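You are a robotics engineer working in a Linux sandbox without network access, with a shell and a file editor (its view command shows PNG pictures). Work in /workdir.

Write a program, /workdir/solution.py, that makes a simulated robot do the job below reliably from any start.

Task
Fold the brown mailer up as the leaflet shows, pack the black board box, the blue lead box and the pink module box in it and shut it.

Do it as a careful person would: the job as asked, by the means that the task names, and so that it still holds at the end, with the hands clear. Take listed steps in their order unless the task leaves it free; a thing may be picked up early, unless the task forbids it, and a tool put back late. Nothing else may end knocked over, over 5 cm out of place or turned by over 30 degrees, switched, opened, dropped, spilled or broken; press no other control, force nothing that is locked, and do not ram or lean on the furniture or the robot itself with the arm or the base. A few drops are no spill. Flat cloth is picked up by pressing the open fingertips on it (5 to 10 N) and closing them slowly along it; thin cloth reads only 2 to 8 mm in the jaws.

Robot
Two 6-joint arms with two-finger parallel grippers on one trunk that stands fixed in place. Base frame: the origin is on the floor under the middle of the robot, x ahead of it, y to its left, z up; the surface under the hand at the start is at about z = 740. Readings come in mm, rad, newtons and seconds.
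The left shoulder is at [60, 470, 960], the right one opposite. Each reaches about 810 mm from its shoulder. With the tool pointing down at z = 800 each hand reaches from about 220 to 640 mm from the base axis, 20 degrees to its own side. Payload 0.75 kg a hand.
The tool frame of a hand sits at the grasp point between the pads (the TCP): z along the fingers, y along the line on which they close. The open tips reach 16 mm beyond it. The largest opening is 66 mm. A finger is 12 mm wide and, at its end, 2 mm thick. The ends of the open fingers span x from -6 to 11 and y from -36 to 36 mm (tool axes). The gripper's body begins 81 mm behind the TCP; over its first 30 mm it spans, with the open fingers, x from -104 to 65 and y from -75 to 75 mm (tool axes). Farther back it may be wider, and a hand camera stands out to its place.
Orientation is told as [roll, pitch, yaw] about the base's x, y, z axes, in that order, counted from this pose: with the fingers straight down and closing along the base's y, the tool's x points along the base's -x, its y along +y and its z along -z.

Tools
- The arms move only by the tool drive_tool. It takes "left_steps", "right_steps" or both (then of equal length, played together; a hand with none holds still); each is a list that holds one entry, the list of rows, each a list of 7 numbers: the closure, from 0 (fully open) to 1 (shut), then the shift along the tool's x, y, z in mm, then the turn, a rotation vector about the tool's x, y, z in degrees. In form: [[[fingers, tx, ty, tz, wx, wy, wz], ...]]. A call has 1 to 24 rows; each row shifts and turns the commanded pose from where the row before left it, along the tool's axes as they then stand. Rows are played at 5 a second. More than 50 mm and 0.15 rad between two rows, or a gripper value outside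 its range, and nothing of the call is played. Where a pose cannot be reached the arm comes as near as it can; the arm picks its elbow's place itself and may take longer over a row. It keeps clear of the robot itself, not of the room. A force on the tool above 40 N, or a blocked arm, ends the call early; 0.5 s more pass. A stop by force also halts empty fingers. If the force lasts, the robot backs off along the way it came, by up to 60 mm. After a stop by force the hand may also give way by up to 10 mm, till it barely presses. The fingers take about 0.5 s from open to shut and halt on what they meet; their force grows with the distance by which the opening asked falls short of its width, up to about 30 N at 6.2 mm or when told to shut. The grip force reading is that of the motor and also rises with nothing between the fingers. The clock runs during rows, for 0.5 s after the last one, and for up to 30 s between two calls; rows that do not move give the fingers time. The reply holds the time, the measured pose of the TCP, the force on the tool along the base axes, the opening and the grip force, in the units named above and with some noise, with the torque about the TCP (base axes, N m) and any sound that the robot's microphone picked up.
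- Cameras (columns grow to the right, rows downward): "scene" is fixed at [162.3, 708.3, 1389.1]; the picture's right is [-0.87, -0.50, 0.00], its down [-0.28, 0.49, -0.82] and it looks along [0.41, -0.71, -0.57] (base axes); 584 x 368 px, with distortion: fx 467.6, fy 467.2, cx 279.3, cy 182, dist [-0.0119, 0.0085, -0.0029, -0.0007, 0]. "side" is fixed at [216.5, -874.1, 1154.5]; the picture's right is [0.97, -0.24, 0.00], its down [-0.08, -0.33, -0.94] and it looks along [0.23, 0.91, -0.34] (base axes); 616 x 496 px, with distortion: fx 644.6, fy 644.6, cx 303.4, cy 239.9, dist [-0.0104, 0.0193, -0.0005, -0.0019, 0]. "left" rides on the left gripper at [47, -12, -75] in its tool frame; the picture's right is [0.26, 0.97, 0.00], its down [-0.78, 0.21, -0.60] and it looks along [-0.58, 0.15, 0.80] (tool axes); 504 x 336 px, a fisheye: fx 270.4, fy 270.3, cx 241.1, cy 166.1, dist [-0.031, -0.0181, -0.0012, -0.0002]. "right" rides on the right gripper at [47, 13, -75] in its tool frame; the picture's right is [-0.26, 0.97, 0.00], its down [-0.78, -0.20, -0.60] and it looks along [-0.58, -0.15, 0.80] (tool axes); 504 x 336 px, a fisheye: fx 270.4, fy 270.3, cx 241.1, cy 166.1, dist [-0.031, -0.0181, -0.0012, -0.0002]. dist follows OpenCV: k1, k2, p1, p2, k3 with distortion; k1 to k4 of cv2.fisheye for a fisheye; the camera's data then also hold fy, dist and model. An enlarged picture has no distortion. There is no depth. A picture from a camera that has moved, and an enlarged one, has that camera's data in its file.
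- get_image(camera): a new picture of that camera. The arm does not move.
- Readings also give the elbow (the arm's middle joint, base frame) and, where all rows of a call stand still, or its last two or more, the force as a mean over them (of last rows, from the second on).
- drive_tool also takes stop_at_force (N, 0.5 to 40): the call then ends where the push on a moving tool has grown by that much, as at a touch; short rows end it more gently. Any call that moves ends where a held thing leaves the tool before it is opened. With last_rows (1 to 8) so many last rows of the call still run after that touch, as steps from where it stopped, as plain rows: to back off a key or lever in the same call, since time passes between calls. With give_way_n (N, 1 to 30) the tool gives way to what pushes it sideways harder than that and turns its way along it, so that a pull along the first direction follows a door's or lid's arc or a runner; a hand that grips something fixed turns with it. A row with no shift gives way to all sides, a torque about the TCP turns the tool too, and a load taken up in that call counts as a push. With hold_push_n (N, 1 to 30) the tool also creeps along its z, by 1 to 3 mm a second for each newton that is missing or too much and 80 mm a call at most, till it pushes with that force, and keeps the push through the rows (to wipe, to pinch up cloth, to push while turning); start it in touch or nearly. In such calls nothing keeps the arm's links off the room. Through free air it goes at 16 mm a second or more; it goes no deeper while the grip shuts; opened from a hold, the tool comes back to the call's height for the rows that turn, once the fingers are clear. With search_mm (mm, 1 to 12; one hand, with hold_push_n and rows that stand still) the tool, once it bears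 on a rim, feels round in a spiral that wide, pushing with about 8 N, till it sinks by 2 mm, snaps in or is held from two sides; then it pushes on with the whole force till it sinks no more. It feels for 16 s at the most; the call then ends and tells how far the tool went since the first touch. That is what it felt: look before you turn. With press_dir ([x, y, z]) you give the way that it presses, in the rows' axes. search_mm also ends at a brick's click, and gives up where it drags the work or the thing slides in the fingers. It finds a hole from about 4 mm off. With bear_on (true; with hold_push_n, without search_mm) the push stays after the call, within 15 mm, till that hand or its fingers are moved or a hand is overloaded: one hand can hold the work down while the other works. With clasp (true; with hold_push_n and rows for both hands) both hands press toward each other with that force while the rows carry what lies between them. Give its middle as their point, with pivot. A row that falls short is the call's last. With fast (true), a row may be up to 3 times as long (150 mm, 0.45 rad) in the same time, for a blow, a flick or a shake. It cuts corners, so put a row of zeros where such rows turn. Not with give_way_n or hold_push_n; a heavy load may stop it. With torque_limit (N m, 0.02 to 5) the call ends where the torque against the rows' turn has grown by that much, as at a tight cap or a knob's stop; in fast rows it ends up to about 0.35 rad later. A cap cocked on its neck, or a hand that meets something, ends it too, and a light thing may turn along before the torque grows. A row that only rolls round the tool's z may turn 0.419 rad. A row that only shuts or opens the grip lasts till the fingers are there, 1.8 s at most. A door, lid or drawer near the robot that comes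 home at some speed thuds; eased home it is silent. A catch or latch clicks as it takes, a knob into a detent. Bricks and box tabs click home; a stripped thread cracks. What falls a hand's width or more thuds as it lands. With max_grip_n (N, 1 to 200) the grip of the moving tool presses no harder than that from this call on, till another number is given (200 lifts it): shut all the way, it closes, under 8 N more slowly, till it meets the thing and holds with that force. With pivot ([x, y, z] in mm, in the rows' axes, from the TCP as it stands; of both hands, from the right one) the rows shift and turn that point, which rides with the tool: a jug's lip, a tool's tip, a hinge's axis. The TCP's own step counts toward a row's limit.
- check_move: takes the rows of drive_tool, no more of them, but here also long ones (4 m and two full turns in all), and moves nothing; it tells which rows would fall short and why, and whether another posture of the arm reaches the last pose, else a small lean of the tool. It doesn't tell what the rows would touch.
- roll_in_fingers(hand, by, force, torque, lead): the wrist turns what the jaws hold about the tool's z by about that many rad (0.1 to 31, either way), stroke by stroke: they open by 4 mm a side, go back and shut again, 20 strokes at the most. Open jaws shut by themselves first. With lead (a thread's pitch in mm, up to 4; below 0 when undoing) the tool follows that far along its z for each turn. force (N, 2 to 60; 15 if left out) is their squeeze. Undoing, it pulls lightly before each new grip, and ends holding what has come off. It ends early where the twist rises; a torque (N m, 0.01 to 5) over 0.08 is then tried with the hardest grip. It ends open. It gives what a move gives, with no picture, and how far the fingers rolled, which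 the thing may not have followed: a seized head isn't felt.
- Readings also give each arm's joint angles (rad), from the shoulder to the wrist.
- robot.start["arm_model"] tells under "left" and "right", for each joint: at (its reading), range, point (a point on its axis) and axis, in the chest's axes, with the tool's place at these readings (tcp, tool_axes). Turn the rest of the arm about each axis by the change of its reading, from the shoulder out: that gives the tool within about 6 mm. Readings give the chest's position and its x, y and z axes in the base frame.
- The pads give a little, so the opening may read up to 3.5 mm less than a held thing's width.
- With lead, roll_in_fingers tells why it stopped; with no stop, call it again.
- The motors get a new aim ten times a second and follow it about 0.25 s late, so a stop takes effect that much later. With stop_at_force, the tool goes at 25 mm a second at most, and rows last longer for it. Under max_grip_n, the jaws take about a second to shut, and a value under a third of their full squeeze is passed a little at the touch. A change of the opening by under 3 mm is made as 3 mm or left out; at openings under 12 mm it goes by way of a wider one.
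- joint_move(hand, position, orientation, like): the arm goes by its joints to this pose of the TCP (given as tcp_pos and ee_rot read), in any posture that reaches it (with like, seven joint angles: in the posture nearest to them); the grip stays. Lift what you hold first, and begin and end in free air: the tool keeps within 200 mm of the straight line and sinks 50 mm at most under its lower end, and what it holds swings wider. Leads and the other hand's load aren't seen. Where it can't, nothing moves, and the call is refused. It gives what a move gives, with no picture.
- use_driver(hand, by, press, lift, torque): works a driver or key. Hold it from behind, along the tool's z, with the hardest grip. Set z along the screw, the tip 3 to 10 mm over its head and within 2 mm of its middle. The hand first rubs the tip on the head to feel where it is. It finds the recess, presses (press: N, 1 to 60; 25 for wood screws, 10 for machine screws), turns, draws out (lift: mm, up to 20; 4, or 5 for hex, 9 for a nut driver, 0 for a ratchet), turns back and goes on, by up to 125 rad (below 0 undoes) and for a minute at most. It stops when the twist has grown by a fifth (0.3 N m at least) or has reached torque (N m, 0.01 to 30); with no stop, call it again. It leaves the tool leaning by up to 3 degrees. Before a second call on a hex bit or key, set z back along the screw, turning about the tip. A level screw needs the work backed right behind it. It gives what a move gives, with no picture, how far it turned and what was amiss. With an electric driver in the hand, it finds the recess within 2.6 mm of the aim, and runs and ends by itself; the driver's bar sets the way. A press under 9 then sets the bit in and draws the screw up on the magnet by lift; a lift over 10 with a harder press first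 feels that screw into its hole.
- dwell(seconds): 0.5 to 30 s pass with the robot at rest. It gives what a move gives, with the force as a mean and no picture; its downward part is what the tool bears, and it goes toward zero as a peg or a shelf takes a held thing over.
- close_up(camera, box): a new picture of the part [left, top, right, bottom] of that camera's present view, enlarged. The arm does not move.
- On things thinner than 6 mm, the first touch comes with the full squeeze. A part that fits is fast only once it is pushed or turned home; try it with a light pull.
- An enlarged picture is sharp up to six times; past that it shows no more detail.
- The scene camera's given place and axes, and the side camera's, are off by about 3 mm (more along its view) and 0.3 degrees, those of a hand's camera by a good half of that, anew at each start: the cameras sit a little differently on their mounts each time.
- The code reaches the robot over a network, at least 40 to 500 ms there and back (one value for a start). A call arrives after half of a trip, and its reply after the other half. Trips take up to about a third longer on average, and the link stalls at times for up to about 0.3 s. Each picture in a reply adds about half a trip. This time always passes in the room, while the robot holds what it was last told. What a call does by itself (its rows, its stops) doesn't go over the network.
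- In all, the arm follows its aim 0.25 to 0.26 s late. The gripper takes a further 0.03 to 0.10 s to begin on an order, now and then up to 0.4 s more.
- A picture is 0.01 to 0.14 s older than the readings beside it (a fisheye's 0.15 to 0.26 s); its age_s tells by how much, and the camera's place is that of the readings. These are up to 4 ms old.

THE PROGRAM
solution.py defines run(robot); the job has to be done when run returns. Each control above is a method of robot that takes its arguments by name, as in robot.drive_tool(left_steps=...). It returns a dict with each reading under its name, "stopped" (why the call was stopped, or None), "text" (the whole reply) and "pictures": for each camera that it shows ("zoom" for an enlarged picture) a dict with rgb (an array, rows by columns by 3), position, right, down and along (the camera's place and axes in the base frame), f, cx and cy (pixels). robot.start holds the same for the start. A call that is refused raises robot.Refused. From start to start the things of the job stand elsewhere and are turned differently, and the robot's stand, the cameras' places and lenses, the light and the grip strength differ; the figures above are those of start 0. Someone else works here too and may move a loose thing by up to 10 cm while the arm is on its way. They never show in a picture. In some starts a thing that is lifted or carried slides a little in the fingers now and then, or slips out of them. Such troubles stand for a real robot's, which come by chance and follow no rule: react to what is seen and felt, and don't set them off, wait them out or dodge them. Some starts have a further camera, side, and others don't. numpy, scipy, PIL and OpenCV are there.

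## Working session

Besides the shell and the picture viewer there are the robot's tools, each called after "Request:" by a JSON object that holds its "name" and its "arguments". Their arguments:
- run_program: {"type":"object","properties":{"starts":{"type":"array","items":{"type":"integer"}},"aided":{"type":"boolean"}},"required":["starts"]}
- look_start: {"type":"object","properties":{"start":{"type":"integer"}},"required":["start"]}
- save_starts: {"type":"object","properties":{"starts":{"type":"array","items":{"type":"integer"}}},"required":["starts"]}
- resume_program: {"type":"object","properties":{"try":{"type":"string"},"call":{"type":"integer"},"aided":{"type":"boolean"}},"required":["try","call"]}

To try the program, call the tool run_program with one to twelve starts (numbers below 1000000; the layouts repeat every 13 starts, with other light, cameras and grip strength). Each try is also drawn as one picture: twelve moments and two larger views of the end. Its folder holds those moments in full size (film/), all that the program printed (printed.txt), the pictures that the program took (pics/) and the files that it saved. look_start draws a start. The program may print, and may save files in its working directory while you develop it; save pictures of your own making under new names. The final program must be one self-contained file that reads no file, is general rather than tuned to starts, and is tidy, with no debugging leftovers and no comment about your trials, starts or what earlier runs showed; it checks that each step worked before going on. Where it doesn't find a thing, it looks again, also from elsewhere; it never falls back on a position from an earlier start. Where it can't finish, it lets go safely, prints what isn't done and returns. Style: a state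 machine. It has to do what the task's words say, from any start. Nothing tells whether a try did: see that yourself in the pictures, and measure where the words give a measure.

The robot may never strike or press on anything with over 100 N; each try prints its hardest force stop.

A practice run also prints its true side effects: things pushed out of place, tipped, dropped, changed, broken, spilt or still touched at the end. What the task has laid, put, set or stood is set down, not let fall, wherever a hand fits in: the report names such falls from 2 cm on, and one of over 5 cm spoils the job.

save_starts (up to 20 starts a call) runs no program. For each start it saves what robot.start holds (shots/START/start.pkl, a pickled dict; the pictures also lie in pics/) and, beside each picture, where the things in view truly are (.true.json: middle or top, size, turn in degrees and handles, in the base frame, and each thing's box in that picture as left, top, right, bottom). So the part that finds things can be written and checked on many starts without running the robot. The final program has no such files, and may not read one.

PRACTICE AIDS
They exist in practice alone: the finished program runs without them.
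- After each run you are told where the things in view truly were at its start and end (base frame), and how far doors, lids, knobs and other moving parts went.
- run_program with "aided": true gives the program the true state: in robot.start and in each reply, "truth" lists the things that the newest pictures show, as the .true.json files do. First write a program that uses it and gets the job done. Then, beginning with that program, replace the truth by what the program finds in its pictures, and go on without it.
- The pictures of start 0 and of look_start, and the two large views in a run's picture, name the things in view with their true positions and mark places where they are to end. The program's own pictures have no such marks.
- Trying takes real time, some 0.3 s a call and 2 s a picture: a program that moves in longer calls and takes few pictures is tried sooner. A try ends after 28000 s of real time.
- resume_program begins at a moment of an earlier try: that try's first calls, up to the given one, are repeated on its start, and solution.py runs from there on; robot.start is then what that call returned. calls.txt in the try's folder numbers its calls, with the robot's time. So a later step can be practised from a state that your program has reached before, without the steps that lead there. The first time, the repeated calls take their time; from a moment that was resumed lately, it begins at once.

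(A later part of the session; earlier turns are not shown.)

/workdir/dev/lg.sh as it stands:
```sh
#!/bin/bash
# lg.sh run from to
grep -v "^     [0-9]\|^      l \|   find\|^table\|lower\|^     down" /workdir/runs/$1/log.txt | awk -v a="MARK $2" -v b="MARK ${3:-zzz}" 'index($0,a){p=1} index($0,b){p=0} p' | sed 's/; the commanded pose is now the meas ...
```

Request:
{"name": "run_program", "arguments": {"starts": [18,20,21,22,23,24], "aided": true}}

```text
start 18: the program ran to its end; ended at 1901 s after 936 calls; force stops 1, the hardest at 40 N; side effects: none; picture: runs/070_start18/film.png
truly, at the start (base frame, mm): brown mailer middle [322.0, 14.0, 741.0], turned -84.0 degrees; black board box middle [491.0, -435.0, 749.0], turned 21.0 degrees; brown mailer inside top [326.0, 15.0, 743.0], turned -84.0 degrees; blue lead box middle [567.0, 263.0, 750.0], turned -77.0 degrees; pink module box middle [413.0, -306.0, 757.0], turned 126.0 degrees; brown mailer left outer wall middle [308.0, 146.0, 741.0], turned to -0.0 degrees (shut 90.0, open 0.0); brown mailer left back ear middle [393.0, 147.0, 741.0], turned to 0.0 degrees (shut 90.0, open 0.0); brown mailer back wall middle [407.0, 23.0, 741.0], turned to -0.0 degrees (shut 90.0, open 0.0); brown mailer right inner wall middle [342.0, -181.0, 741.0], turned to 0.0 degrees (shut 90.0, open 0.0); brown mailer left wall top middle [305.0, 178.0, 741.0], turned to 0.0 degrees (shut 90.0, open 0.0); brown mailer right wall top middle [339.0, -150.0, 741.0], turned to 0.0 degrees (shut 90.0, open 0.0); brown mailer left front ear middle [225.0, 130.0, 741.0], turned to -0.0 degrees (shut 90.0, open 0.0); brown mailer front wall middle [237.0, 6.0, 741.0], turned to 0.0 degrees (shut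 90.0, open 0.0); brown mailer left inner wall middle [302.0, 210.0, 741.0], turned to 0.0 degrees (shut 90.0, open 0.0); brown mailer left lid wing middle [480.0, 144.0, 741.0], turned to 0.0 degrees (shut 90.0, open 0.0); brown mailer right back ear middle [418.0, -101.0, 741.0], turned to 0.0 degrees (shut 90.0, open 0.0)
truly, at the end (base frame, mm): brown mailer middle [416.0, -20.0, 741.0], turned -90.0 degrees; black board box middle [416.0, -73.0, 752.0], turned 2.0 degrees; brown mailer inside top [420.0, -20.0, 743.0], turned -90.0 degrees; blue lead box middle [424.0, 35.0, 753.0], turned 175.0 degrees; pink module box middle [422.0, -15.0, 760.0], turned -179.0 degrees; brown mailer left wall top middle [415.0, 80.0, 799.0], turned to 94.2 degrees (shut 90.0, open 0.0); brown mailer right wall top middle [416.0, -120.0, 799.0], turned to 92.3 degrees (shut 90.0, open 0.0); brown mailer left front ear middle [383.0, 80.0, 769.0], turned to 89.7 degrees (shut 90.0, open 0.0); brown mailer right front ear middle [384.0, -120.0, 769.0], turned to 89.5 degrees (shut 90.0, open 0.0); brown mailer left lid wing middle [416.0, 73.0, 776.0], turned to 88.8 degrees (shut 90.0, open 0.0); brown mailer right lid wing middle [417.0, -112.0, 776.0], turned to 90.4 degrees (shut 90.0, open 0.0); brown mailer left outer wall middle [415.0, 84.0, 771.0], turned to 89.6 degrees (shut 90.0, open 0.0); brown mailer right outer wall middle [416.0, -123.0, 771.0], turned to 89.5 degrees (shut 90.0, open 0.0); brown mailer left inner wall middle [415.0, 77.0, 770.0], turned to 85.2 degrees (shut 90.0, open 0.0); brown mailer right inner wall middle [416.0, -116.0, 771.0], turned to 87.0 degrees (shut 90.0, open 0.0); brown mailer lid middle [416.0, -20.0, 797.0], turned to 91.5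 degrees (shut 90.0, open 0.0)
truly, parts that move: brown mailer left outer wall turns from 90 (shut) to 0 (open) degrees: -0 at the start, -1.5 to 90.5 on the way, 89.6 at the end; brown mailer left back ear turns from 90 (shut) to 0 (open) degrees: 0 at the start, -71.7 to 148.7 on the way, 89.5 at the end; brown mailer back wall turns from 90 (shut) to 0 (open) degrees: -0 at the start, -0.1 to 160.1 on the way, 91.3 at the end; brown mailer right inner wall turns from 90 (shut) to 0 (open) degrees: 0 at the start, 0 to 109.7 on the way, 87 at the end; brown mailer left wall top turns from 90 (shut) to 0 (open) degrees: 0 at the start, -0.8 to 117.8 on the way, 94.2 at the end; brown mailer right wall top turns from 90 (shut) to 0 (open) degrees: 0 at the start, -0.2 to 98.9 on the way, 92.3 at the end; brown mailer left front ear turns from 90 (shut) to 0 (open) degrees: -0 at the start, -59.8 to 157.9 on the way, 89.7 at the end; brown mailer front wall turns from 90 (shut) to 0 (open) degrees: 0 at the start, 0 to 156.7 on the way, 89.3 at the end
trouble: the side wall does not fold flat
trouble: the arm was stopped: stopped in row 4 (left hand): the force on the tool passed its limit at 40 N (the readings are from after the stop); the commanded pose is now the measured one
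ALL DONE
side_wall_left2 recover2 side_wall_left3 .. lid1

start 20: the program crashed; ended at 667 s after 382 calls; force stops 0; side effects: sample mailer is still touched; picture: runs/070_start20/film.png
truly, at the start (base frame, mm): brown mailer middle [344.0, -89.0, 741.0], turned -66.0 degrees; black board box middle [668.0, -170.0, 749.0], turned -155.0 degrees; brown mailer inside top [347.0, -87.0, 743.0], turned -66.0 degrees; blue lead box middle [407.0, 271.0, 750.0], turned -6.0 degrees; pink module box middle [327.0, -406.0, 757.0], turned 159.0 degrees; brown mailer left back ear middle [370.0, 59.0, 741.0], turned to 0.0 degrees (shut 90.0, open 0.0); brown mailer left outer wall middle [290.0, 32.0, 741.0], turned to -0.0 degrees (shut 90.0, open 0.0); brown mailer left wall top middle [276.0, 62.0, 741.0], turned to 0.0 degrees (shut 90.0, open 0.0); brown mailer left inner wall middle [264.0, 91.0, 741.0], turned to 0.0 degrees (shut 90.0, open 0.0); brown mailer back wall middle [422.0, -54.0, 741.0], turned to -0.0 degrees (shut 90.0, open 0.0); brown mailer left lid wing middle [453.0, 84.0, 741.0], turned to 0.0 degrees (shut 90.0, open 0.0); brown mailer right front ear middle [318.0, -237.0, 741.0], turned to -0.0 degrees (shut 90.0, open 0.0); brown mailer right outer wall middle [398.0, -210.0, 741.0], turned to -0.0 degrees (shut 90.0, open 0.0); brown mailer left front ear middle [216.0, -9.0, 741.0], turned to -0.0 degrees (shut 90.0, open 0.0); brown mailer right wall top middle [411.0, -239.0, 741.0], turned to 0.0 degrees (shut 90.0, open 0.0); brown mailer right inner wall middle [424.0, -268.0, 741.0], turned to 0.0 degrees (shut 90.0, open 0.0)
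truly, at the end (base frame, mm): brown mailer middle [396.0, -16.0, 741.0], turned -89.0 degrees; black board box middle [552.0, -412.0, 749.0], turned -7.0 degrees; brown mailer inside top [400.0, -16.0, 743.0], turned -89.0 degrees; blue lead box middle [403.0, 346.0, 750.0], turned 11.0 degrees; pink module box middle [327.0, -406.0, 757.0], turned 159.0 degrees; brown mailer front wall middle [339.0, -17.0, 770.0], turned to 90.3 degrees (shut 90.0, open 0.0); brown mailer back wall middle [454.0, -14.0, 771.0], turned to 86.9 degrees (shut 90.0, open 0.0); brown mailer right front ear middle [367.0, -116.0, 769.0], turned to 90.6 degrees (shut 90.0, open 0.0); brown mailer right back ear middle [431.0, -115.0, 770.0], turned to 90.1 degrees (shut 90.0, open 0.0); brown mailer right outer wall middle [399.0, -148.0, 741.0], turned to 0.0 degrees (shut 90.0, open 0.0); brown mailer lid middle [458.0, -14.0, 854.0], turned to 0.1 degrees (shut 90.0, open 0.0); brown mailer right wall top middle [400.0, -181.0, 741.0], turned to 0.0 degrees (shut 90.0, open 0.0); brown mailer right lid wing middle [463.0, -127.0, 855.0], turned to -4.6 degrees (shut 90.0, open 0.0); brown mailer left outer wall middle [392.0, 117.0, 742.0], turned to 0.0 degrees (shut 90.0, open 0.0); brown mailer left front ear middle [321.0, 102.0, 769.0], turned to -37.0 degrees (shut 90.0, open 0.0); brown mailer left back ear middle [466.0, 105.0, 768.0], turned to -38.8 degrees (shut 90.0, open 0.0)
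truly, parts that move: brown mailer left back ear turns from 90 (shut) to 0 (open) degrees: 0 at the start, -69 to 0.9 on the way, -38.8 at the end; brown mailer left outer wall turns from 90 (shut) to 0 (open) degrees: -0 at the start, -1.9 to 2.4 on the way, 0 at the end; brown mailer left wall top turns from 90 (shut) to 0 (open) degrees: 0 at the start, -0.7 to 0.5 on the way, -0.1 at the end; brown mailer left inner wall turns from 90 (shut) to 0 (open) degrees: 0 at the start, 0 to 1 on the way, 0.1 at the end; brown mailer back wall turns from 90 (shut) to 0 (open) degrees: -0 at the start, -0.1 to 159.3 on the way, 86.9 at the end; brown mailer left lid wing turns from 90 (shut) to 0 (open) degrees: 0 at the start, 0 to 0.2 on the way, 0.2 at the end; brown mailer right front ear turns from 90 (shut) to 0 (open) degrees: -0 at the start, -66.6 to 151.6 on the way, 90.6 at the end; brown mailer right outer wall turns from 90 (shut) to 0 (open) degrees: -0 at the start, -0.1 to 0.6 on the way, 0 at the end
Traceback (most recent call last):
  File "solution.py", line 2129, in run
    failed=j.work(STATE)
  File "solution.py", line 1814, in work
    getattr(self, "do_" + state[0])(*state[1:])
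    ~~~~~~~~~~~~~~~~~~~~~~~~~~~~~~~^^^^^^^^^^^^
  File "solution.py", line 1957, in do_ears
    self.reach_in(OTHER[hand], -2, 15, (0, 21, 9, 190), down=LIGHT_HOLD + 2)
    ~~~~~~~~~~~~~^^^^^^^^^^^^^^^^^^^^^^^^^^^^^^^^^^^^^^^^^^^^^^^^^^^^^^^^^^^
  File "solution.py", line 1033, in reach_in
    self.hold(hand, u, v, pose, back, down)
    ~~~~~~~~~^^^^^^^^^^^^^^^^^^^^^^^^^^^^^^
  File "solution.py", line 1015, in hold
    self.pin(hand, [self.at(hand, u - back, v, 75, pose, grip=1.0)],
    ~~~~~~~~^^^^^^^^^^^^^^^^^^^^^^^^^^^^^^^^^^^^^^^^^^^^^^^^^^^^^^^^
  File "solution.py", line 1011, in pin
    self.glance()
    ~~~~~~~~~~~^^
  File "solution.py", line 1122, in glance
    if has_moved(views, self.mailer):
       ~~~~~~~~~^^^^^^^^^^^^^^^^^^^^
  File "solution.py", line 567, in has_moved
    seen = located(views, mailer)
  File "solution.py", line 562, in located
    mailer = scan(views, mailer, move, steps)
  File "solution.py", line 545, in scan
    gains = [support(views, option) - 5 * abs(step) for option, step in zip(options, steps)]
             ~~~~~~~^^^^^^^^^^^^^^^
  File "solution.py", line 538, in support
    total += 30 * np.nansum(sample(cam["edges"], pixels[None, once]))
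                            ~~~~~~^^^^^^^^^^^^^^^^^^^^^^^^^^^^^^^^^^
  File "solution.py", line 303, in sample
    return cv2.remap(image, pixels[..., 0], pixels[..., 1], cv2.INTER_LINEAR,
           ~~~~~~~~~^^^^^^^^^^^^^^^^^^^^^^^^^^^^^^^^^^^^^^^^^^^^^^^^^^^^^^^^^
cv2.error: OpenCV(4.12.0) /io/opencv/modules/imgproc/src/imgwarp.cpp:1703: error: (-215:Assertion failed) !_map1.empty() in function 'remap'

start 21: the program ran to its end; ended at 1041 s after 516 calls; force stops 0; side effects: none; picture: runs/070_start21/film.png
truly, at the start (base frame, mm): brown mailer middle [357.0, -28.0, 741.0], turned -60.0 degrees; black board box middle [362.0, -307.0, 749.0], turned -28.0 degrees; brown mailer inside top [360.0, -26.0, 743.0], turned -60.0 degrees; blue lead box middle [461.0, 249.0, 750.0], turned -11.0 degrees; pink module box middle [526.0, -339.0, 757.0], turned 49.0 degrees; brown mailer left outer wall middle [290.0, 86.0, 741.0], turned to -0.0 degrees (shut 90.0, open 0.0); brown mailer left back ear middle [366.0, 122.0, 741.0], turned to 0.0 degrees (shut 90.0, open 0.0); brown mailer back wall middle [431.0, 15.0, 741.0], turned to -0.0 degrees (shut 90.0, open 0.0); brown mailer left wall top middle [273.0, 114.0, 741.0], turned to 0.0 degrees (shut 90.0, open 0.0); brown mailer right inner wall middle [456.0, -198.0, 741.0], turned to 0.0 degrees (shut 90.0, open 0.0); brown mailer left inner wall middle [257.0, 142.0, 741.0], turned to 0.0 degrees (shut 90.0, open 0.0); brown mailer left front ear middle [221.0, 37.0, 741.0], turned to -0.0 degrees (shut 90.0, open 0.0); brown mailer front wall middle [283.0, -71.0, 741.0], turned to 0.0 degrees (shut 90.0, open 0.0); brown mailer left lid wing middle [446.0, 156.0, 741.0], turned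 to 0.0 degrees (shut 90.0, open 0.0); brown mailer right wall top middle [440.0, -170.0, 741.0], turned to 0.0 degrees (shut 90.0, open 0.0); brown mailer lid middle [503.0, 58.0, 741.0], turned to -0.0 degrees (shut 90.0, open 0.0)
truly, at the end (base frame, mm): brown mailer middle [398.0, -33.0, 741.0], turned -90.0 degrees; black board box middle [359.0, -419.0, 749.0], turned -170.0 degrees; brown mailer inside top [402.0, -33.0, 743.0], turned -90.0 degrees; blue lead box middle [468.0, 329.0, 750.0], turned 11.0 degrees; pink module box middle [522.0, -420.0, 757.0], turned -173.0 degrees; brown mailer left inner wall middle [400.0, 164.0, 742.0], turned to 0.2 degrees (shut 90.0, open 0.0); brown mailer right inner wall middle [397.0, -229.0, 742.0], turned to 0.1 degrees (shut 90.0, open 0.0); brown mailer left front ear middle [329.0, 92.0, 766.0], turned to -13.3 degrees (shut 90.0, open 0.0); brown mailer right front ear middle [326.0, -156.0, 766.0], turned to -13.3 degrees (shut 90.0, open 0.0); brown mailer left wall top middle [400.0, 132.0, 742.0], turned to 0.7 degrees (shut 90.0, open 0.0); brown mailer right wall top middle [397.0, -198.0, 742.0], turned to -0.1 degrees (shut 90.0, open 0.0); brown mailer left lid wing middle [466.0, 80.0, 855.0], turned to 0.1 degrees (shut 90.0, open 0.0); brown mailer right lid wing middle [465.0, -147.0, 855.0], turned to -4.3 degrees (shut 90.0, open 0.0); brown mailer left outer wall middle [399.0, 100.0, 741.0], turned to -0.0 degrees (shut 90.0, open 0.0); brown mailer right outer wall middle [397.0, -165.0, 742.0], turned to 0.0 degrees (shut 90.0, open 0.0); brown mailer left back ear middle [475.0, 85.0, 768.0], turned to -42.0 degrees (shut 90.0, open 0.0)
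truly, parts that move: brown mailer left outer wall turns from 90 (shut) to 0 (open) degrees: -0 at the start, -1 to 2.2 on the way, -0 at the end; brown mailer left back ear turns from 90 (shut) to 0 (open) degrees: 0 at the start, -74.3 to 0.6 on the way, -42 at the end; brown mailer back wall turns from 90 (shut) to 0 (open) degrees: -0 at the start, -0.1 to 160.9 on the way, 85 at the end; brown mailer left wall top turns from 90 (shut) to 0 (open) degrees: 0 at the start, -0.7 to 0.9 on the way, 0.7 at the end; brown mailer right inner wall turns from 90 (shut) to 0 (open) degrees: 0 at the start, 0 to 0.2 on the way, 0.1 at the end; brown mailer left inner wall turns from 90 (shut) to 0 (open) degrees: 0 at the start, 0 to 0.9 on the way, 0.2 at the end; brown mailer left front ear turns from 90 (shut) to 0 (open) degrees: -0 at the start, -28.5 to 0.1 on the way, -13.3 at the end; brown mailer front wall turns from 90 (shut) to 0 (open) degrees: 0 at the start, 0 to 148.5 on the way, 71.4 at the end
Not done: the step front_wall failed. The mailer is not shut and these boxes are not packed: black, blue, pink.
front_wall2 front_wall3 front_wall4 front_wall5 .. front_wall5

start 22: the program ran to its end; ended at 1756 s after 908 calls; force stops 0; side effects: none; picture: runs/070_start22/film.png
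truly, at the start (base frame, mm): brown mailer middle [344.0, -70.0, 741.0], turned -77.0 degrees; black board box middle [659.0, -226.0, 749.0], turned -8.0 degrees; brown mailer inside top [348.0, -69.0, 743.0], turned -77.0 degrees; blue lead box middle [543.0, 303.0, 750.0], turned -94.0 degrees; pink module box middle [414.0, -323.0, 757.0], turned 179.0 degrees; brown mailer left outer wall middle [315.0, 60.0, 741.0], turned to -0.0 degrees (shut 90.0, open 0.0); brown mailer left wall top middle [308.0, 91.0, 741.0], turned to 0.0 degrees (shut 90.0, open 0.0); brown mailer left back ear middle [399.0, 71.0, 741.0], turned to 0.0 degrees (shut 90.0, open 0.0); brown mailer left inner wall middle [301.0, 122.0, 741.0], turned to 0.0 degrees (shut 90.0, open 0.0); brown mailer left front ear middle [235.0, 34.0, 741.0], turned to -0.0 degrees (shut 90.0, open 0.0); brown mailer back wall middle [428.0, -51.0, 741.0], turned to -0.0 degrees (shut 90.0, open 0.0); brown mailer left lid wing middle [486.0, 78.0, 741.0], turned to 0.0 degrees (shut 90.0, open 0.0); brown mailer front wall middle [261.0, -88.0, 741.0], turned to 0.0 degrees (shut 90.0, open 0.0); brown mailer lid middle [509.0, -33.0, 741.0], turned to -0.0 degrees (shut 90.0, open 0.0); brown mailer right inner wall middle [387.0, -262.0, 741.0], turned to 0.0 degrees (shut 90.0, open 0.0); brown mailer right wall top middle [380.0, -231.0, 741.0], turned to 0.0 degrees (shut 90.0, open 0.0)
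truly, at the end (base frame, mm): brown mailer middle [405.0, -11.0, 741.0], turned -87.0 degrees; black board box middle [413.0, -62.0, 752.0], turned 7.0 degrees; brown mailer inside top [409.0, -10.0, 743.0], turned -87.0 degrees; blue lead box middle [412.0, 47.0, 753.0], turned 178.0 degrees; pink module box middle [410.0, -7.0, 760.0], turned 2.0 degrees; brown mailer left wall top middle [401.0, 90.0, 799.0], turned to 93.7 degrees (shut 90.0, open 0.0); brown mailer right wall top middle [410.0, -111.0, 799.0], turned to 92.9 degrees (shut 90.0, open 0.0); brown mailer right front ear middle [378.0, -112.0, 769.0], turned to 89.5 degrees (shut 90.0, open 0.0); brown mailer left front ear middle [369.0, 88.0, 769.0], turned to 89.7 degrees (shut 90.0, open 0.0); brown mailer right lid wing middle [410.0, -102.0, 776.0], turned to 91.2 degrees (shut 90.0, open 0.0); brown mailer left lid wing middle [402.0, 81.0, 776.0], turned to 91.5 degrees (shut 90.0, open 0.0); brown mailer right outer wall middle [410.0, -114.0, 771.0], turned to 89.5 degrees (shut 90.0, open 0.0); brown mailer left outer wall middle [401.0, 93.0, 771.0], turned to 89.5 degrees (shut 90.0, open 0.0); brown mailer right inner wall middle [409.0, -107.0, 771.0], turned to 86.4 degrees (shut 90.0, open 0.0); brown mailer left inner wall middle [401.0, 86.0, 771.0], turned to 85.5 degrees (shut 90.0, open 0.0); brown mailer lid middle [406.0, -11.0, 797.0], turned to 91.5 degrees (shut 90.0, open 0.0)
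truly, parts that move: brown mailer left outer wall turns from 90 (shut) to 0 (open) degrees: -0 at the start, -1.7 to 90.5 on the way, 89.5 at the end; brown mailer left wall top turns from 90 (shut) to 0 (open) degrees: 0 at the start, -0.7 to 98.7 on the way, 93.7 at the end; brown mailer left back ear turns from 90 (shut) to 0 (open) degrees: 0 at the start, -71.4 to 146.9 on the way, 89.5 at the end; brown mailer left inner wall turns from 90 (shut) to 0 (open) degrees: 0 at the start, 0 to 109 on the way, 85.5 at the end; brown mailer left front ear turns from 90 (shut) to 0 (open) degrees: -0 at the start, -68.6 to 155.9 on the way, 89.7 at the end; brown mailer back wall turns from 90 (shut) to 0 (open) degrees: -0 at the start, -0.1 to 160 on the way, 91.3 at the end; brown mailer left lid wing turns from 90 (shut) to 0 (open) degrees: 0 at the start, 0 to 153.1 on the way, 91.5 at the end; brown mailer front wall turns from 90 (shut) to 0 (open) degrees: 0 at the start, 0 to 159.4 on the way, 89.4 at the end
ALL DONE
handle2 .. lid1

start 23: the program ran to its end; ended at 2039 s after 893 calls; force stops 0; side effects: none; picture: runs/070_start23/film.png
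truly, at the start (base frame, mm): brown mailer middle [350.0, -101.0, 741.0], turned -54.0 degrees; black board box middle [637.0, -208.0, 749.0], turned 85.0 degrees; brown mailer inside top [353.0, -99.0, 743.0], turned -54.0 degrees; blue lead box middle [385.0, 238.0, 750.0], turned -59.0 degrees; pink module box middle [414.0, -385.0, 757.0], turned -52.0 degrees; brown mailer right inner wall middle [465.0, -260.0, 741.0], turned to 0.0 degrees (shut 90.0, open 0.0); brown mailer right wall top middle [446.0, -235.0, 741.0], turned to 0.0 degrees (shut 90.0, open 0.0); brown mailer right outer wall middle [427.0, -209.0, 741.0], turned to -0.0 degrees (shut 90.0, open 0.0); brown mailer right front ear middle [355.0, -252.0, 741.0], turned to -0.0 degrees (shut 90.0, open 0.0); brown mailer right back ear middle [491.0, -153.0, 741.0], turned to 0.0 degrees (shut 90.0, open 0.0); brown mailer left outer wall middle [272.0, 6.0, 741.0], turned to -0.0 degrees (shut 90.0, open 0.0); brown mailer left wall top middle [253.0, 32.0, 741.0], turned to 0.0 degrees (shut 90.0, open 0.0); brown mailer left inner wall middle [234.0, 58.0, 741.0], turned to 0.0 degrees (shut 90.0, open 0.0); brown mailer left back ear middle [344.0, 49.0, 741.0], turned to 0.0 degrees (shut 90.0, open 0.0); brown mailer left front ear middle [208.0, -50.0, 741.0], turned to -0.0 degrees (shut 90.0, open 0.0); brown mailer back wall middle [419.0, -51.0, 741.0], turned to -0.0 degrees (shut 90.0, open 0.0)
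truly, at the end (base frame, mm): brown mailer middle [398.0, -32.0, 741.0], turned -85.0 degrees; black board box middle [409.0, -84.0, 752.0], turned -169.0 degrees; brown mailer inside top [402.0, -31.0, 743.0], turned -85.0 degrees; blue lead box middle [403.0, 23.0, 753.0], turned -178.0 degrees; pink module box middle [402.0, -29.0, 760.0], turned 7.0 degrees; brown mailer left wall top middle [389.0, 68.0, 799.0], turned to 93.5 degrees (shut 90.0, open 0.0); brown mailer right wall top middle [406.0, -132.0, 799.0], turned to 92.3 degrees (shut 90.0, open 0.0); brown mailer left front ear middle [357.0, 65.0, 769.0], turned to 89.7 degrees (shut 90.0, open 0.0); brown mailer right front ear middle [375.0, -134.0, 769.0], turned to 89.5 degrees (shut 90.0, open 0.0); brown mailer left lid wing middle [390.0, 60.0, 776.0], turned to 90.6 degrees (shut 90.0, open 0.0); brown mailer left outer wall middle [388.0, 71.0, 771.0], turned to 89.5 degrees (shut 90.0, open 0.0); brown mailer left inner wall middle [389.0, 64.0, 771.0], turned to 85.8 degrees (shut 90.0, open 0.0); brown mailer right lid wing middle [406.0, -123.0, 776.0], turned to 91.9 degrees (shut 90.0, open 0.0); brown mailer right outer wall middle [407.0, -135.0, 771.0], turned to 89.5 degrees (shut 90.0, open 0.0); brown mailer right inner wall middle [406.0, -128.0, 771.0], turned to 87.0 degrees (shut 90.0, open 0.0); brown mailer lid middle [398.0, -32.0, 797.0], turned to 91.5 degrees (shut 90.0, open 0.0)
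truly, parts that move: brown mailer right inner wall turns from 90 (shut) to 0 (open) degrees: 0 at the start, 0 to 108.1 on the way, 87 at the end; brown mailer right wall top turns from 90 (shut) to 0 (open) degrees: 0 at the start, -0.2 to 98.3 on the way, 92.3 at the end; brown mailer right outer wall turns from 90 (shut) to 0 (open) degrees: -0 at the start, -0.1 to 90.4 on the way, 89.5 at the end; brown mailer right front ear turns from 90 (shut) to 0 (open) degrees: -0 at the start, -69.5 to 152.3 on the way, 89.5 at the end; brown mailer right back ear turns from 90 (shut) to 0 (open) degrees: 0 at the start, -71.6 to 151.5 on the way, 89.5 at the end; brown mailer left outer wall turns from 90 (shut) to 0 (open) degrees: -0 at the start, -1 to 90.5 on the way, 89.5 at the end; brown mailer left wall top turns from 90 (shut) to 0 (open) degrees: 0 at the start, -0.7 to 99.2 on the way, 93.5 at the end; brown mailer left inner wall turns from 90 (shut) to 0 (open) degrees: 0 at the start, 0 to 111 on the way, 85.8 at the end
trouble: something is in the way of the hand
ALL DONE
pack_blue2 .. lid1

start 24: the program ran to its end; ended at 1853 s after 924 calls; force stops 0; side effects: none; picture: runs/070_start24/film.png
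truly, at the start (base frame, mm): brown mailer middle [350.0, -109.0, 741.0], turned -96.0 degrees; black board box middle [487.0, -369.0, 749.0], turned 12.0 degrees; brown mailer inside top [354.0, -110.0, 743.0], turned -96.0 degrees; blue lead box middle [419.0, 238.0, 750.0], turned -33.0 degrees; pink module box middle [591.0, -288.0, 757.0], turned 110.0 degrees; brown mailer left outer wall middle [363.0, 23.0, 741.0], turned to -0.0 degrees (shut 90.0, open 0.0); brown mailer left wall top middle [366.0, 55.0, 741.0], turned to 0.0 degrees (shut 90.0, open 0.0); brown mailer left inner wall middle [369.0, 86.0, 741.0], turned to 0.0 degrees (shut 90.0, open 0.0); brown mailer left front ear middle [278.0, 23.0, 741.0], turned to -0.0 degrees (shut 90.0, open 0.0); brown mailer right wall top middle [334.0, -273.0, 741.0], turned to 0.0 degrees (shut 90.0, open 0.0); brown mailer right back ear middle [421.0, -242.0, 741.0], turned to 0.0 degrees (shut 90.0, open 0.0); brown mailer right outer wall middle [337.0, -241.0, 741.0], turned to -0.0 degrees (shut 90.0, open 0.0); brown mailer right inner wall middle [330.0, -305.0, 741.0], turned to 0.0 degrees (shut 90.0, open 0.0); brown mailer left back ear middle [446.0, 7.0, 741.0], turned to 0.0 degrees (shut 90.0, open 0.0); brown mailer right lid wing middle [508.0, -239.0, 741.0], turned to 0.0 degrees (shut 90.0, open 0.0); brown mailer right front ear middle [254.0, -225.0, 741.0], turned to -0.0 degrees (shut 90.0, open 0.0)
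truly, at the end (base frame, mm): brown mailer middle [412.0, -17.0, 741.0], turned -89.0 degrees; black board box middle [417.0, -67.0, 752.0], turned 3.0 degrees; brown mailer inside top [416.0, -17.0, 743.0], turned -89.0 degrees; blue lead box middle [415.0, 40.0, 753.0], turned 178.0 degrees; pink module box middle [415.0, -11.0, 760.0], turned -180.0 degrees; brown mailer right wall top middle [413.0, -117.0, 799.0], turned to 92.3 degrees (shut 90.0, open 0.0); brown mailer left wall top middle [410.0, 83.0, 800.0], turned to 89.4 degrees (shut 90.0, open 0.0); brown mailer right front ear middle [382.0, -118.0, 769.0], turned to 89.5 degrees (shut 90.0, open 0.0); brown mailer left front ear middle [378.0, 82.0, 769.0], turned to 89.7 degrees (shut 90.0, open 0.0); brown mailer right lid wing middle [414.0, -108.0, 776.0], turned to 91.9 degrees (shut 90.0, open 0.0); brown mailer right outer wall middle [413.0, -121.0, 771.0], turned to 89.5 degrees (shut 90.0, open 0.0); brown mailer left lid wing middle [411.0, 75.0, 776.0], turned to 89.9 degrees (shut 90.0, open 0.0); brown mailer right inner wall middle [413.0, -113.0, 771.0], turned to 87.0 degrees (shut 90.0, open 0.0); brown mailer left outer wall middle [410.0, 87.0, 771.0], turned to 89.5 degrees (shut 90.0, open 0.0); brown mailer left inner wall middle [410.0, 79.0, 771.0], turned to 89.9 degrees (shut 90.0, open 0.0); brown mailer lid middle [412.0, -17.0, 797.0], turned to 91.5 degrees (shut 90.0, open 0.0)
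truly, parts that move: brown mailer left outer wall turns from 90 (shut) to 0 (open) degrees: -0 at the start, -2.6 to 90.5 on the way, 89.5 at the end; brown mailer left wall top turns from 90 (shut) to 0 (open) degrees: 0 at the start, -0.7 to 98.4 on the way, 89.4 at the end; brown mailer left inner wall turns from 90 (shut) to 0 (open) degrees: 0 at the start, 0 to 104.4 on the way, 89.9 at the end; brown mailer left front ear turns from 90 (shut) to 0 (open) degrees: -0 at the start, -70 to 156.4 on the way, 89.7 at the end; brown mailer right wall top turns from 90 (shut) to 0 (open) degrees: 0 at the start, -0.3 to 98.6 on the way, 92.3 at the end; brown mailer right back ear turns from 90 (shut) to 0 (open) degrees: 0 at the start, -71.3 to 149.9 on the way, 89.5 at the end; brown mailer right outer wall turns from 90 (shut) to 0 (open) degrees: -0 at the start, -0.1 to 90.4 on the way, 89.5 at the end; brown mailer right inner wall turns from 90 (shut) to 0 (open) degrees: 0 at the start, 0 to 110.3 on the way, 87 at the end
trouble: something is in the way of the hand
ALL DONE
pack_pink2 .. lid1
```

```bash
cd /workdir; cat parts/22_track.py; grep -n "def sample" -A8 parts/20_vision.py; W=175 dev/lg.sh 070_start21 back_wall1 front_wall3 | grep -v "GLANCE\|glance"
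```

```text
def blank_map():
    """For each square millimetre of the flat blank, the number of its panel counted from one."""
    cells = np.zeros((440, 480), np.uint8)
    for number, outline in enumerate(OUTLINES.values(), 1):
        cv2.fillPoly(cells, [np.round(outline[:, 1::-1] + [240, 140]).astype(np.int32)], number)
    return cells


BLANK_MAP = blank_map()


def panel_at(points):
    cells = np.clip(points[..., :2] + [140.5, 240.5], 0, [439, 479]).astype(int)
    return BLANK_MAP[cells[..., 0], cells[..., 1]].astype(int) - 1


def cut_edges():
    """Points along the edges where the card is cut, and the numbers of their panels."""
    borders = [border_samples(panel[3], 2.5) for panel in PANELS.values()]
    points = [flat[panel_at(flat + 2 * outward) < 0] for flat, outward in borders]
    return np.vstack(points), np.repeat(np.arange(len(points)), list(map(len, points)))


CUT_POINTS, CUT_PANELS = cut_edges()


def add_evidence(cam):
    """Mark where a picture shows card, where it surely does not, and where it has edges."""
    colours = cam["colours"]
    light = (brownness(colours) < 0.06) & (colours.mean(-1) > 0.55)
    cam["votes"] = is_card(colours).astype(np.float32) - light
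    shade = np.log(colours.sum(-1) + 0.2)
    slope = np.hypot(cv2.Sobel(shade, -1, 1, 0), cv2.Sobel(shade, -1, 0, 1)) / 8
    edges = cv2.GaussianBlur(np.minimum(slope / 0.06, 1), (0, 0), 1) - 0.33
    cam["edges"] = np.where(grown(cam["votes"] > 0, 3), edges, 0).astype(np.float32)


def support(views, mailer):
    """How well the pictures bear out a mailer, by its silhouette and its cut edges."""
    frames = mailer.frames()
    rots, shifts = map(np.array, zip(*frames.values()))
    places = np.einsum("nij,nj->ni", rots[CUT_PANELS], CUT_POINTS) + shifts[CUT_PANELS]
    local = (places - shifts[:, None]) @ rots
    numbers = np.arange(len(frames))[:, None]
    total = 0.0
    for cam in views:
        total += (cam["votes"] * silhouette(cam, frames)).sum()
        ray = (cam["position"] - shifts[:, None]) @ rots - local
        part = (CARD / 2 - local[..., 2]) / (ray[..., 2] + 1e-9)
        covered = (part > 0.01) & (panel_at(local + part[..., None] * ray) == numbers)
        pixels = project(cam, places[~covered.any(0)])
        once = np.unique(pixels // 4 @ [1, 9999], return_index=True)[1]
        total += 30 * np.nansum(sample(cam["edges"], pixels[None, once]))
    return total


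def scan(views, mailer, move, steps):
    """The best of these steps along one way in which the mailer may differ."""
    options = [mailer.changed(move, step * np.array(list(move.values()))) for step in steps]
    gains = [support(views, option) - 5 * abs(step) for option, step in zip(options, steps)]
    return options[int(np.argmax(gains))]


def refined(views, mailer, creases, reaches):
    keys = [*PLACE, *creases]
    x = fit_contours(lambda x: (views, mailer.changed(keys, x)),
                     [15, 15, 5] + [3] * len(creases), reaches)[0]
    return mailer.changed(keys, x)


def located(views, mailer):
    """The mailer, slid and turned to about where the pictures show it."""
    for cam in views:
        add_evidence(cam)
    for steps in (np.arange(-120, 121, 12), np.arange(-36, 37, 6), np.arange(-9, 10, 3)):
        for move in ({"x": 1}, {"y": 1}, {"heading": 0.3}):
            mailer = scan(views, mailer, move, steps)
    return mailer


def has_moved(views, mailer):
    seen = located(views, mailer)
    shift = np.linalg.norm(seen.origin - mailer.origin) + 2 * abs(seen.heading - mailer.heading)
    log('   glance',round(shift),round(support(views, seen)),round(support(views, mailer)))
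    return shift > 8 and support(views, seen) > 1.15 * support(views, mailer)


def track(views, mailer, creases):
    """The mailer as the pictures show it, starting from how it is thought to be."""
    mailer = refined(views, located(views, mailer), [], [8, 5])
    moves = [{name: 1} for name in creases]
    moves += [{name: 1, parent: -1} for name in creases for parent in creases
              if parent == PANELS[name][0] and PANELS[name][2] == PANELS[parent][2]]
    fits = []
    for order in (moves, moves[::-1]):
        fit = mailer
        for steps in (np.arange(-20, 21, 4), np.arange(-88, 89, 4), np.arange(-24, 25, 3), np.arange(-6, 7)):
            for move in order:
                fit = scan(views, fit, move, steps)
        fits.append(refined(views, fit, creases, [5, 3]))
    return max(fits, key=lambda fit: support(views, fit))
44:def sample(image, pixels):
45-    pixels = pixels.astype(np.float32)
46-    return cv2.remap(image, pixels[..., 0], pixels[..., 1], cv2.INTER_LINEAR,
47-                     borderValue=(np.nan,) * 4)
48-
49-
50-def grown(mask, cells):
51-    return cv2.dilate(mask.astype(np.uint8), np.ones((2 * cells + 1,) * 2, np.uint8)) > 0
52-
MARK back_wall1 207 t=302
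     wing r [ 184.9 -111.6   14.1] lag [ 2.9  0.2 -1. ] F [-4.1 -1.   3.4] gap 1.9
LOOK 238 338 -24 0.9 err -4.2 1.4 -0.1 front=19(20) | RW=40
     ridge l [ 3.2 29.7 38.7] lag [ 4.9 -0.3  8. ] F [ 8.2 -1.5 16. ] gap 0.0
LOOK 270 342 -23 2.4 err -3.9 1.4 0.4 front=19(20) back=92(146) lid=1(-0) LBE=-41(-42) LW=1(0) RBE=-40(-42) RW=-4(-5) |
MARK centre_3981 270 t=463
     drew l [ 62.5 194.5   3.7] lag [-1.4 -0.6  2.7] F [-6.6  3.  11.3] gap 0.0
     drew r [  55.1 -199.2    2.9] lag [ 7.1 -4.7  1.9] F [-4.  -0.5  9.9] gap 0.0
LOOK 300 395 -21 1.7 err -4.3 1.4 -0.3 |
MARK front_wall1 300 t=520
     top r [-18.3  29.5  18.3] lag [-3.3 -3.3 -5.5] F [-2.8 -3.5 22. ] gap 38.4
LOOK 338 415 -20 9.7 err -4.4 1.8 -0.3 front=88(89) back=91(92) LFE=-13(-14) RFE=-12(-14) |
MARK centre_3982 338 t=622
     drew l [ 17.4 194.3   4.5] lag [ 1.1 -0.9  3.5] F [-4.8  2.4  7.7] gap 0.0
     drew r [ -44.7 -194.6    2.8] lag [ 4.4 -5.3  1.8] F [4.7 0.3 3.9] gap 0.0
LOOK 368 405 -20 2.7 err -4.6 1.7 -0.3 |
MARK front_wall2 368 t=667
     top r [-15.7  10.6   2.9] lag [ -0.4 -22.1 -21.6] F [ -5.8 -10.9  15.3] gap 40.3
LOOK 406 396 -29 1.9 err -4.3 2.2 -0.1 front=73(73) back=85(86) LFE=-13(-13) RFE=-14(-13) |
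```

```bash
cd /workdir; for s in 22 23 24; do W=175 dev/lg.sh 070_start$s front_wall1 ears | grep -v "GLANCE\|glance" | grep -v "^     *l \["; done;  grep -h glance runs/070*/log.txt | awk '{r=$3/$4; if ($2>5 && r>1.05) print $2, r}' | sort -n | tail
```

```text
MARK front_wall1 316 t=499
     top r [-25.4  30.7  20.6] lag [-9.8 -2.1 -4.3] F [-6.3 -8.9 22.5] gap 38.7
LOOK 355 406 -26 7.1 err 4.9 -3.1 0.1 front=95(96) back=93(92) LFE=-39(-39) RFE=-39(-39) |
MARK centre_3982 355 t=595
     drew l [ 15.6 197.6   3.7] lag [-1.2 -3.   2.7] F [-5.2 -0.4 11.9] gap 0.0
     drew r [ -28.6 -188.8    3.8] lag [ 2.5 -2.4  2.8] F [ 5.3 -0.3  5. ] gap 0.0
LOOK 384 401 -21 1.7 err 5.0 -3.4 -0.3 |
MARK front_wall1 277 t=538
     top r [-20.4  28.3  20.5] lag [-5.3 -4.5 -3.4] F [-4.5 -9.  25.9] gap 38.3
LOOK 315 402 -28 6.2 err 8.2 -2.6 0.2 front=96(96) back=89(89) LFE=-39(-39) RFE=-39(-39) |
MARK centre_3982 315 t=647
     drew l [ 11.8 195.5   4.2] lag [-6.  -6.4  3.2] F [-7.4  1.4 15.3] gap 0.0
     drew r [ -21.7 -189.2    3.1] lag [ 2.8 -3.3  2.1] F [ 5.1 -2.4  5.4] gap 0.0
LOOK 344 399 -25 1.7 err 8.3 -2.2 -0.3 |
MARK front_wall1 301 t=484
     top r [-20.8  33.1  20.2] lag [-5.7  0.1 -3.7] F [-4.5 -7.2 23.3] gap 40.2
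LOOK 338 409 -18 5.7 err 4.8 5.0 0.7 front=96(96) back=92(92) LFE=-39(-40) RFE=-39(-40) |
MARK centre_3982 338 t=583
     drew l [  7.7 191.    4.5] lag [-0.8 -2.1  3.5] F [-6.7  4.2 11.8] gap 0.0
     drew r [ -24.4 -196.6    3.6] lag [ 5.9 -1.6  2.6] F [ 6.2 -0.2  5.8] gap 0.0
LOOK 368 401 -20 1.4 err 5.0 4.8 0.4 |
6 1.06575
```

```bash
cd /workdir; awk '/MARK front_wall1/{p=1} /MARK front_wall4/{p=0} p' runs/070_start21/log.txt | grep -v "GLANCE\|glance\|drew" | cut -c1-130; echo; awk '/MARK front_wall1/{p=1} /MARK centre_3982/{p=0} p' runs/070_start22/log.txt | grep -v "GLANCE\|glance\|drew" | cut -c1-130; head -3 runs/070_start21/log.txt | cut -c1-250; grep survey runs/070_start21/log.txt | cut -c1-250
```

```text
MARK front_wall1 300 t=520
      l [ 27.9 119.2   5.8] lag [ 0.9 -0.8  1.8] F [ 3.4  3.4 21.1] gap 0.0
     7 126 r [-32.9  29.9  34.9] lag [-1.6 -2.7 -6.6] F [-6.6 -3.1  4.3] gap 39.0
      l [ 28.2 119.8   5.8] lag [ 1.2 -0.2  1.8] F [ 3.2  3.2 18.1] gap 0.0
     11 137 r [-26.7  30.5  31. ] lag [ 0.3 -2.1 -7.2] F [-6.5  0.3  4.9] gap 38.7
      l [ 27.9 119.4   5.7] lag [ 0.9 -0.6  1.7] F [ 4.1  2.6 15.1] gap 0.0
     15 149 r [-21.8  28.9  23.9] lag [-0.9 -3.7 -8.7] F [-5.5 -2.5  9.3] gap 38.4
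      l [ 27.8 119.5   5.6] lag [ 0.8 -0.5  1.6] F [ 3.9  3.2 15.8] gap 0.0
     18 150 r [-19.   28.8  21.6] lag [-3.7 -3.9 -3. ] F [-7.2 -8.3 19.8] gap 38.4
      l [ 28.6 120.    5.3] lag [ 1.6 -0.   1.3] F [ 0.2  7.8 19.7] gap 0.0
     21 150 r [-18.6  29.3  19.6] lag [-3.5 -3.5 -4.3] F [-5.  -6.1 21.5] gap 38.4
      l [ 28.7 119.8   5.4] lag [ 1.7 -0.2  1.4] F [ 0.5  8.4 20.6] gap 0.0
     23 150 r [-18.3  29.5  18.3] lag [-3.3 -3.3 -5.5] F [-2.8 -3.5 22. ] gap 38.4
      l [ 28.7 119.8   5.4] lag [ 1.7 -0.2  1.4] F [ 2.   6.3 18.1] gap 0.0
     top r [-18.3  29.5  18.3] lag [-3.3 -3.3 -5.5] F [-2.8 -3.5 22. ] gap 38.4
LOOK 338 415 -20 9.7 err -4.4 1.8 -0.3 front=88(89) back=91(92) LFE=-13(-14) RFE=-12(-14) |
MARK centre_3982 338 t=622
LOOK 368 405 -20 2.7 err -4.6 1.7 -0.3 |
MARK front_wall2 368 t=667
      l [ 25.9 118.4   5.1] lag [-1.1 -1.6  1.1] F [ 5.7 -0.9 18.5] gap 0.0
     7 142 r [-19.9  19.2  31.7] lag [ 11.5 -13.5  -9.8] F [-2.9 -3.2  0.9] gap 40.0
      l [ 25.6 118.1   5.2] lag [-1.4 -1.9  1.2] F [ 2.6  1.5 16.8] gap 0.0
     11 150 r [-15.4  18.6  12.8] lag [  3.1 -14.1 -16.9] F [-3.2 -3.3  1.5] gap 40.0
      l [ 25.3 118.    5.2] lag [-1.7 -2.   1.2] F [ 1.  4. 19.] gap 0.0
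     15 150 r [-16.5  18.4   3. ] lag [ -1.4 -14.3 -21.2] F [-0.8 -2.7  2.4] gap 40.0
      l [ 25.7 117.9   5.4] lag [-1.3 -2.1  1.4] F [ 0.6  2.3 17.7] gap 0.0
     18 120 r [-17.5  18.7   2.8] lag [ -2.3 -14.  -21.5] F [-1.4 -2.2  4.4] gap 39.7
      l [ 25.6 118.    5.3] lag [-1.4 -2.   1.3] F [-0.2  4.2 17.7] gap 0.0
     21 150 r [-13.6   6.8  21.8] lag [ 18.  -26.1 -20. ] F [ 3.2  4.5 -1.4] gap 40.0
      l [ 12.1 109.3   5.5] lag [-14.9 -10.7   1.5] F [ 6.3  4.2 17.4] gap 0.0
     23 120 r [-15.7  10.6   2.9] lag [ -0.4 -22.1 -21.6] F [ -5.8 -10.9  15.3] gap 40.3
      l [ 12.6 109.1   4.9] lag [-14.4 -10.9   0.9] F [-4.2  5.  20. ] gap 0.0
     top r [-15.7  10.6   2.9] lag [ -0.4 -22.1 -21.6] F [ -5.8 -10.9  15.3] gap 40.3
LOOK 406 396 -29 1.9 err -4.3 2.2 -0.1 front=73(73) back=85(86) LFE=-13(-13) RFE=-14(-13) |
MARK front_wall3 406 t=765
      l [ 27.5 119.    5.3] lag [ 0.5 -1.   1.3] F [ 2.6  2.2 19.4] gap 0.0
     7 141 r [-19.4  20.5  33.5] lag [ 12.  -12.3  -7.8] F [-2.2 -2.8  0.5] gap 39.7
      l [ 26.9 118.3   5.7] lag [-0.1 -1.7  1.7] F [ 1.7  2.9 18.8] gap 0.0
     11 150 r [-16.9  18.2  14.5] lag [  2.3 -14.4 -16. ] F [-2.3 -2.3  1.7] gap 39.7
      l [ 27.  118.2   5.8] lag [-0.  -1.8  1.8] F [ 0.4  2.4 19.1] gap 0.0
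     15 120 r [-18.5  16.3   2.7] lag [ -3.4 -16.3 -21.6] F [-1.3 -2.8  2.1] gap 39.4
      l [ 26.9 118.    6. ] lag [-0.1 -2.   2. ] F [-0.9  3.6 17.2] gap 0.0
     18 150 r [-15.3  10.5  26.4] lag [ 16.4 -22.4 -15.3] F [ 2.5  2.5 -2.3] gap 39.7
      l [ 25.  117.4   5.7] lag [-2.  -2.6  1.7] F [ 5.2  5.1 17.2] gap 0.0
     21 120 r [-19.1  10.9   2.1] lag [ -3.8 -21.8 -22.5] F [-4.3 -8.9 12.1] gap 39.7
      l [ 24.7 117.    5.9] lag [-2.3 -3.   1.9] F [-1.4  5.5 20.8] gap 0.0
     23 150 r [-12.5   4.3  20.8] lag [ 19.1 -28.6 -20.9] F [ 3.5  4.  -2.6] gap 39.7
      l [ 15.2 110.7   5.1] lag [-11.8  -9.3   1.1] F [ 4.8  4.2 19.5] gap 0.0
     top r [-12.5   4.3  20.8] lag [ 19.1 -28.6 -20.9] F [ 3.5  4.  -2.6] gap 39.7
LOOK 444 385 -37 0.6 err -3.9 1.9 -0.4 front=74(74) back=84(85) LFE=-13(-13) RFE=-14(-13) |
MARK centre_3983 444 t=874
LOOK 472 401 -24 0.3 err -4.8 1.8 0.3 |

MARK front_wall1 316 t=499
      l [ 28.4 119.5   5.5] lag [ 1.4 -0.5  1.5] F [ 1.6  3.1 24.6] gap 0.0
     7 121 r [-40.1  31.9  30.5] lag [ -8.8  -0.6 -11.1] F [-7.7 -3.3  1.8] gap 40.2
      l [ 28.4 118.6   5.6] lag [ 1.4 -1.4  1.6] F [ 1.9  0.6 16.9] gap 0.0
     11 128 r [-35.6  30.4  30.2] lag [ -4.8  -2.1 -11.1] F [-8.2 -3.4  3.6] gap 39.7
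      l [ 28.  118.8   5.3] lag [ 1.  -1.2  1.3] F [ 4.7  1.2 17.2] gap 0.0
     15 138 r [-30.7  30.2  26.5] lag [ -4.3  -2.4 -11.4] F [-5.6 -0.9  4.9] gap 39.0
      l [ 28.3 118.3   5.7] lag [ 1.3 -1.7  1.7] F [ 6.   2.2 17.6] gap 0.0
     18 145 r [-27.8  30.4  23. ] lag [-7.2 -2.3 -9.2] F [-6.7 -4.  13.2] gap 39.0
      l [ 28.3 118.    5.9] lag [ 1.3 -2.   1.9] F [ 2.9  3.7 18. ] gap 0.0
     21 149 r [-25.8  30.3  21.6] lag [-8.8 -2.4 -5.8] F [-7.8 -7.5 21.5] gap 39.5
      l [ 28.3 118.4   4.8] lag [ 1.3 -1.6  0.8] F [ 2.   5.5 20. ] gap 0.0
     23 150 r [-25.4  30.7  20.6] lag [-9.8 -2.1 -4.3] F [-6.3 -8.9 22.5] gap 38.7
      l [ 28.2 118.    5.8] lag [ 1.2 -2.   1.8] F [ 1.9  3.2 19.3] gap 0.0
     top r [-25.4  30.7  20.6] lag [-9.8 -2.1 -4.3] F [-6.3 -8.9 22.5] gap 38.7
LOOK 355 406 -26 7.1 err 4.9 -3.1 0.1 front=95(96) back=93(92) LFE=-39(-39) RFE=-39(-39) |
MARK survey1 0 t=0
   glance 0 83788 83788
   glance 0 200038 200038
MARK survey1 0 t=0
survey 0.7886657118797302 2423 [array([ 1. ,  0.2, -0.2, -3.5,  1.3, -1. ]), array([ 1.5,  0.6, -0.9, -3.7,  1.8,  1.5])]
```

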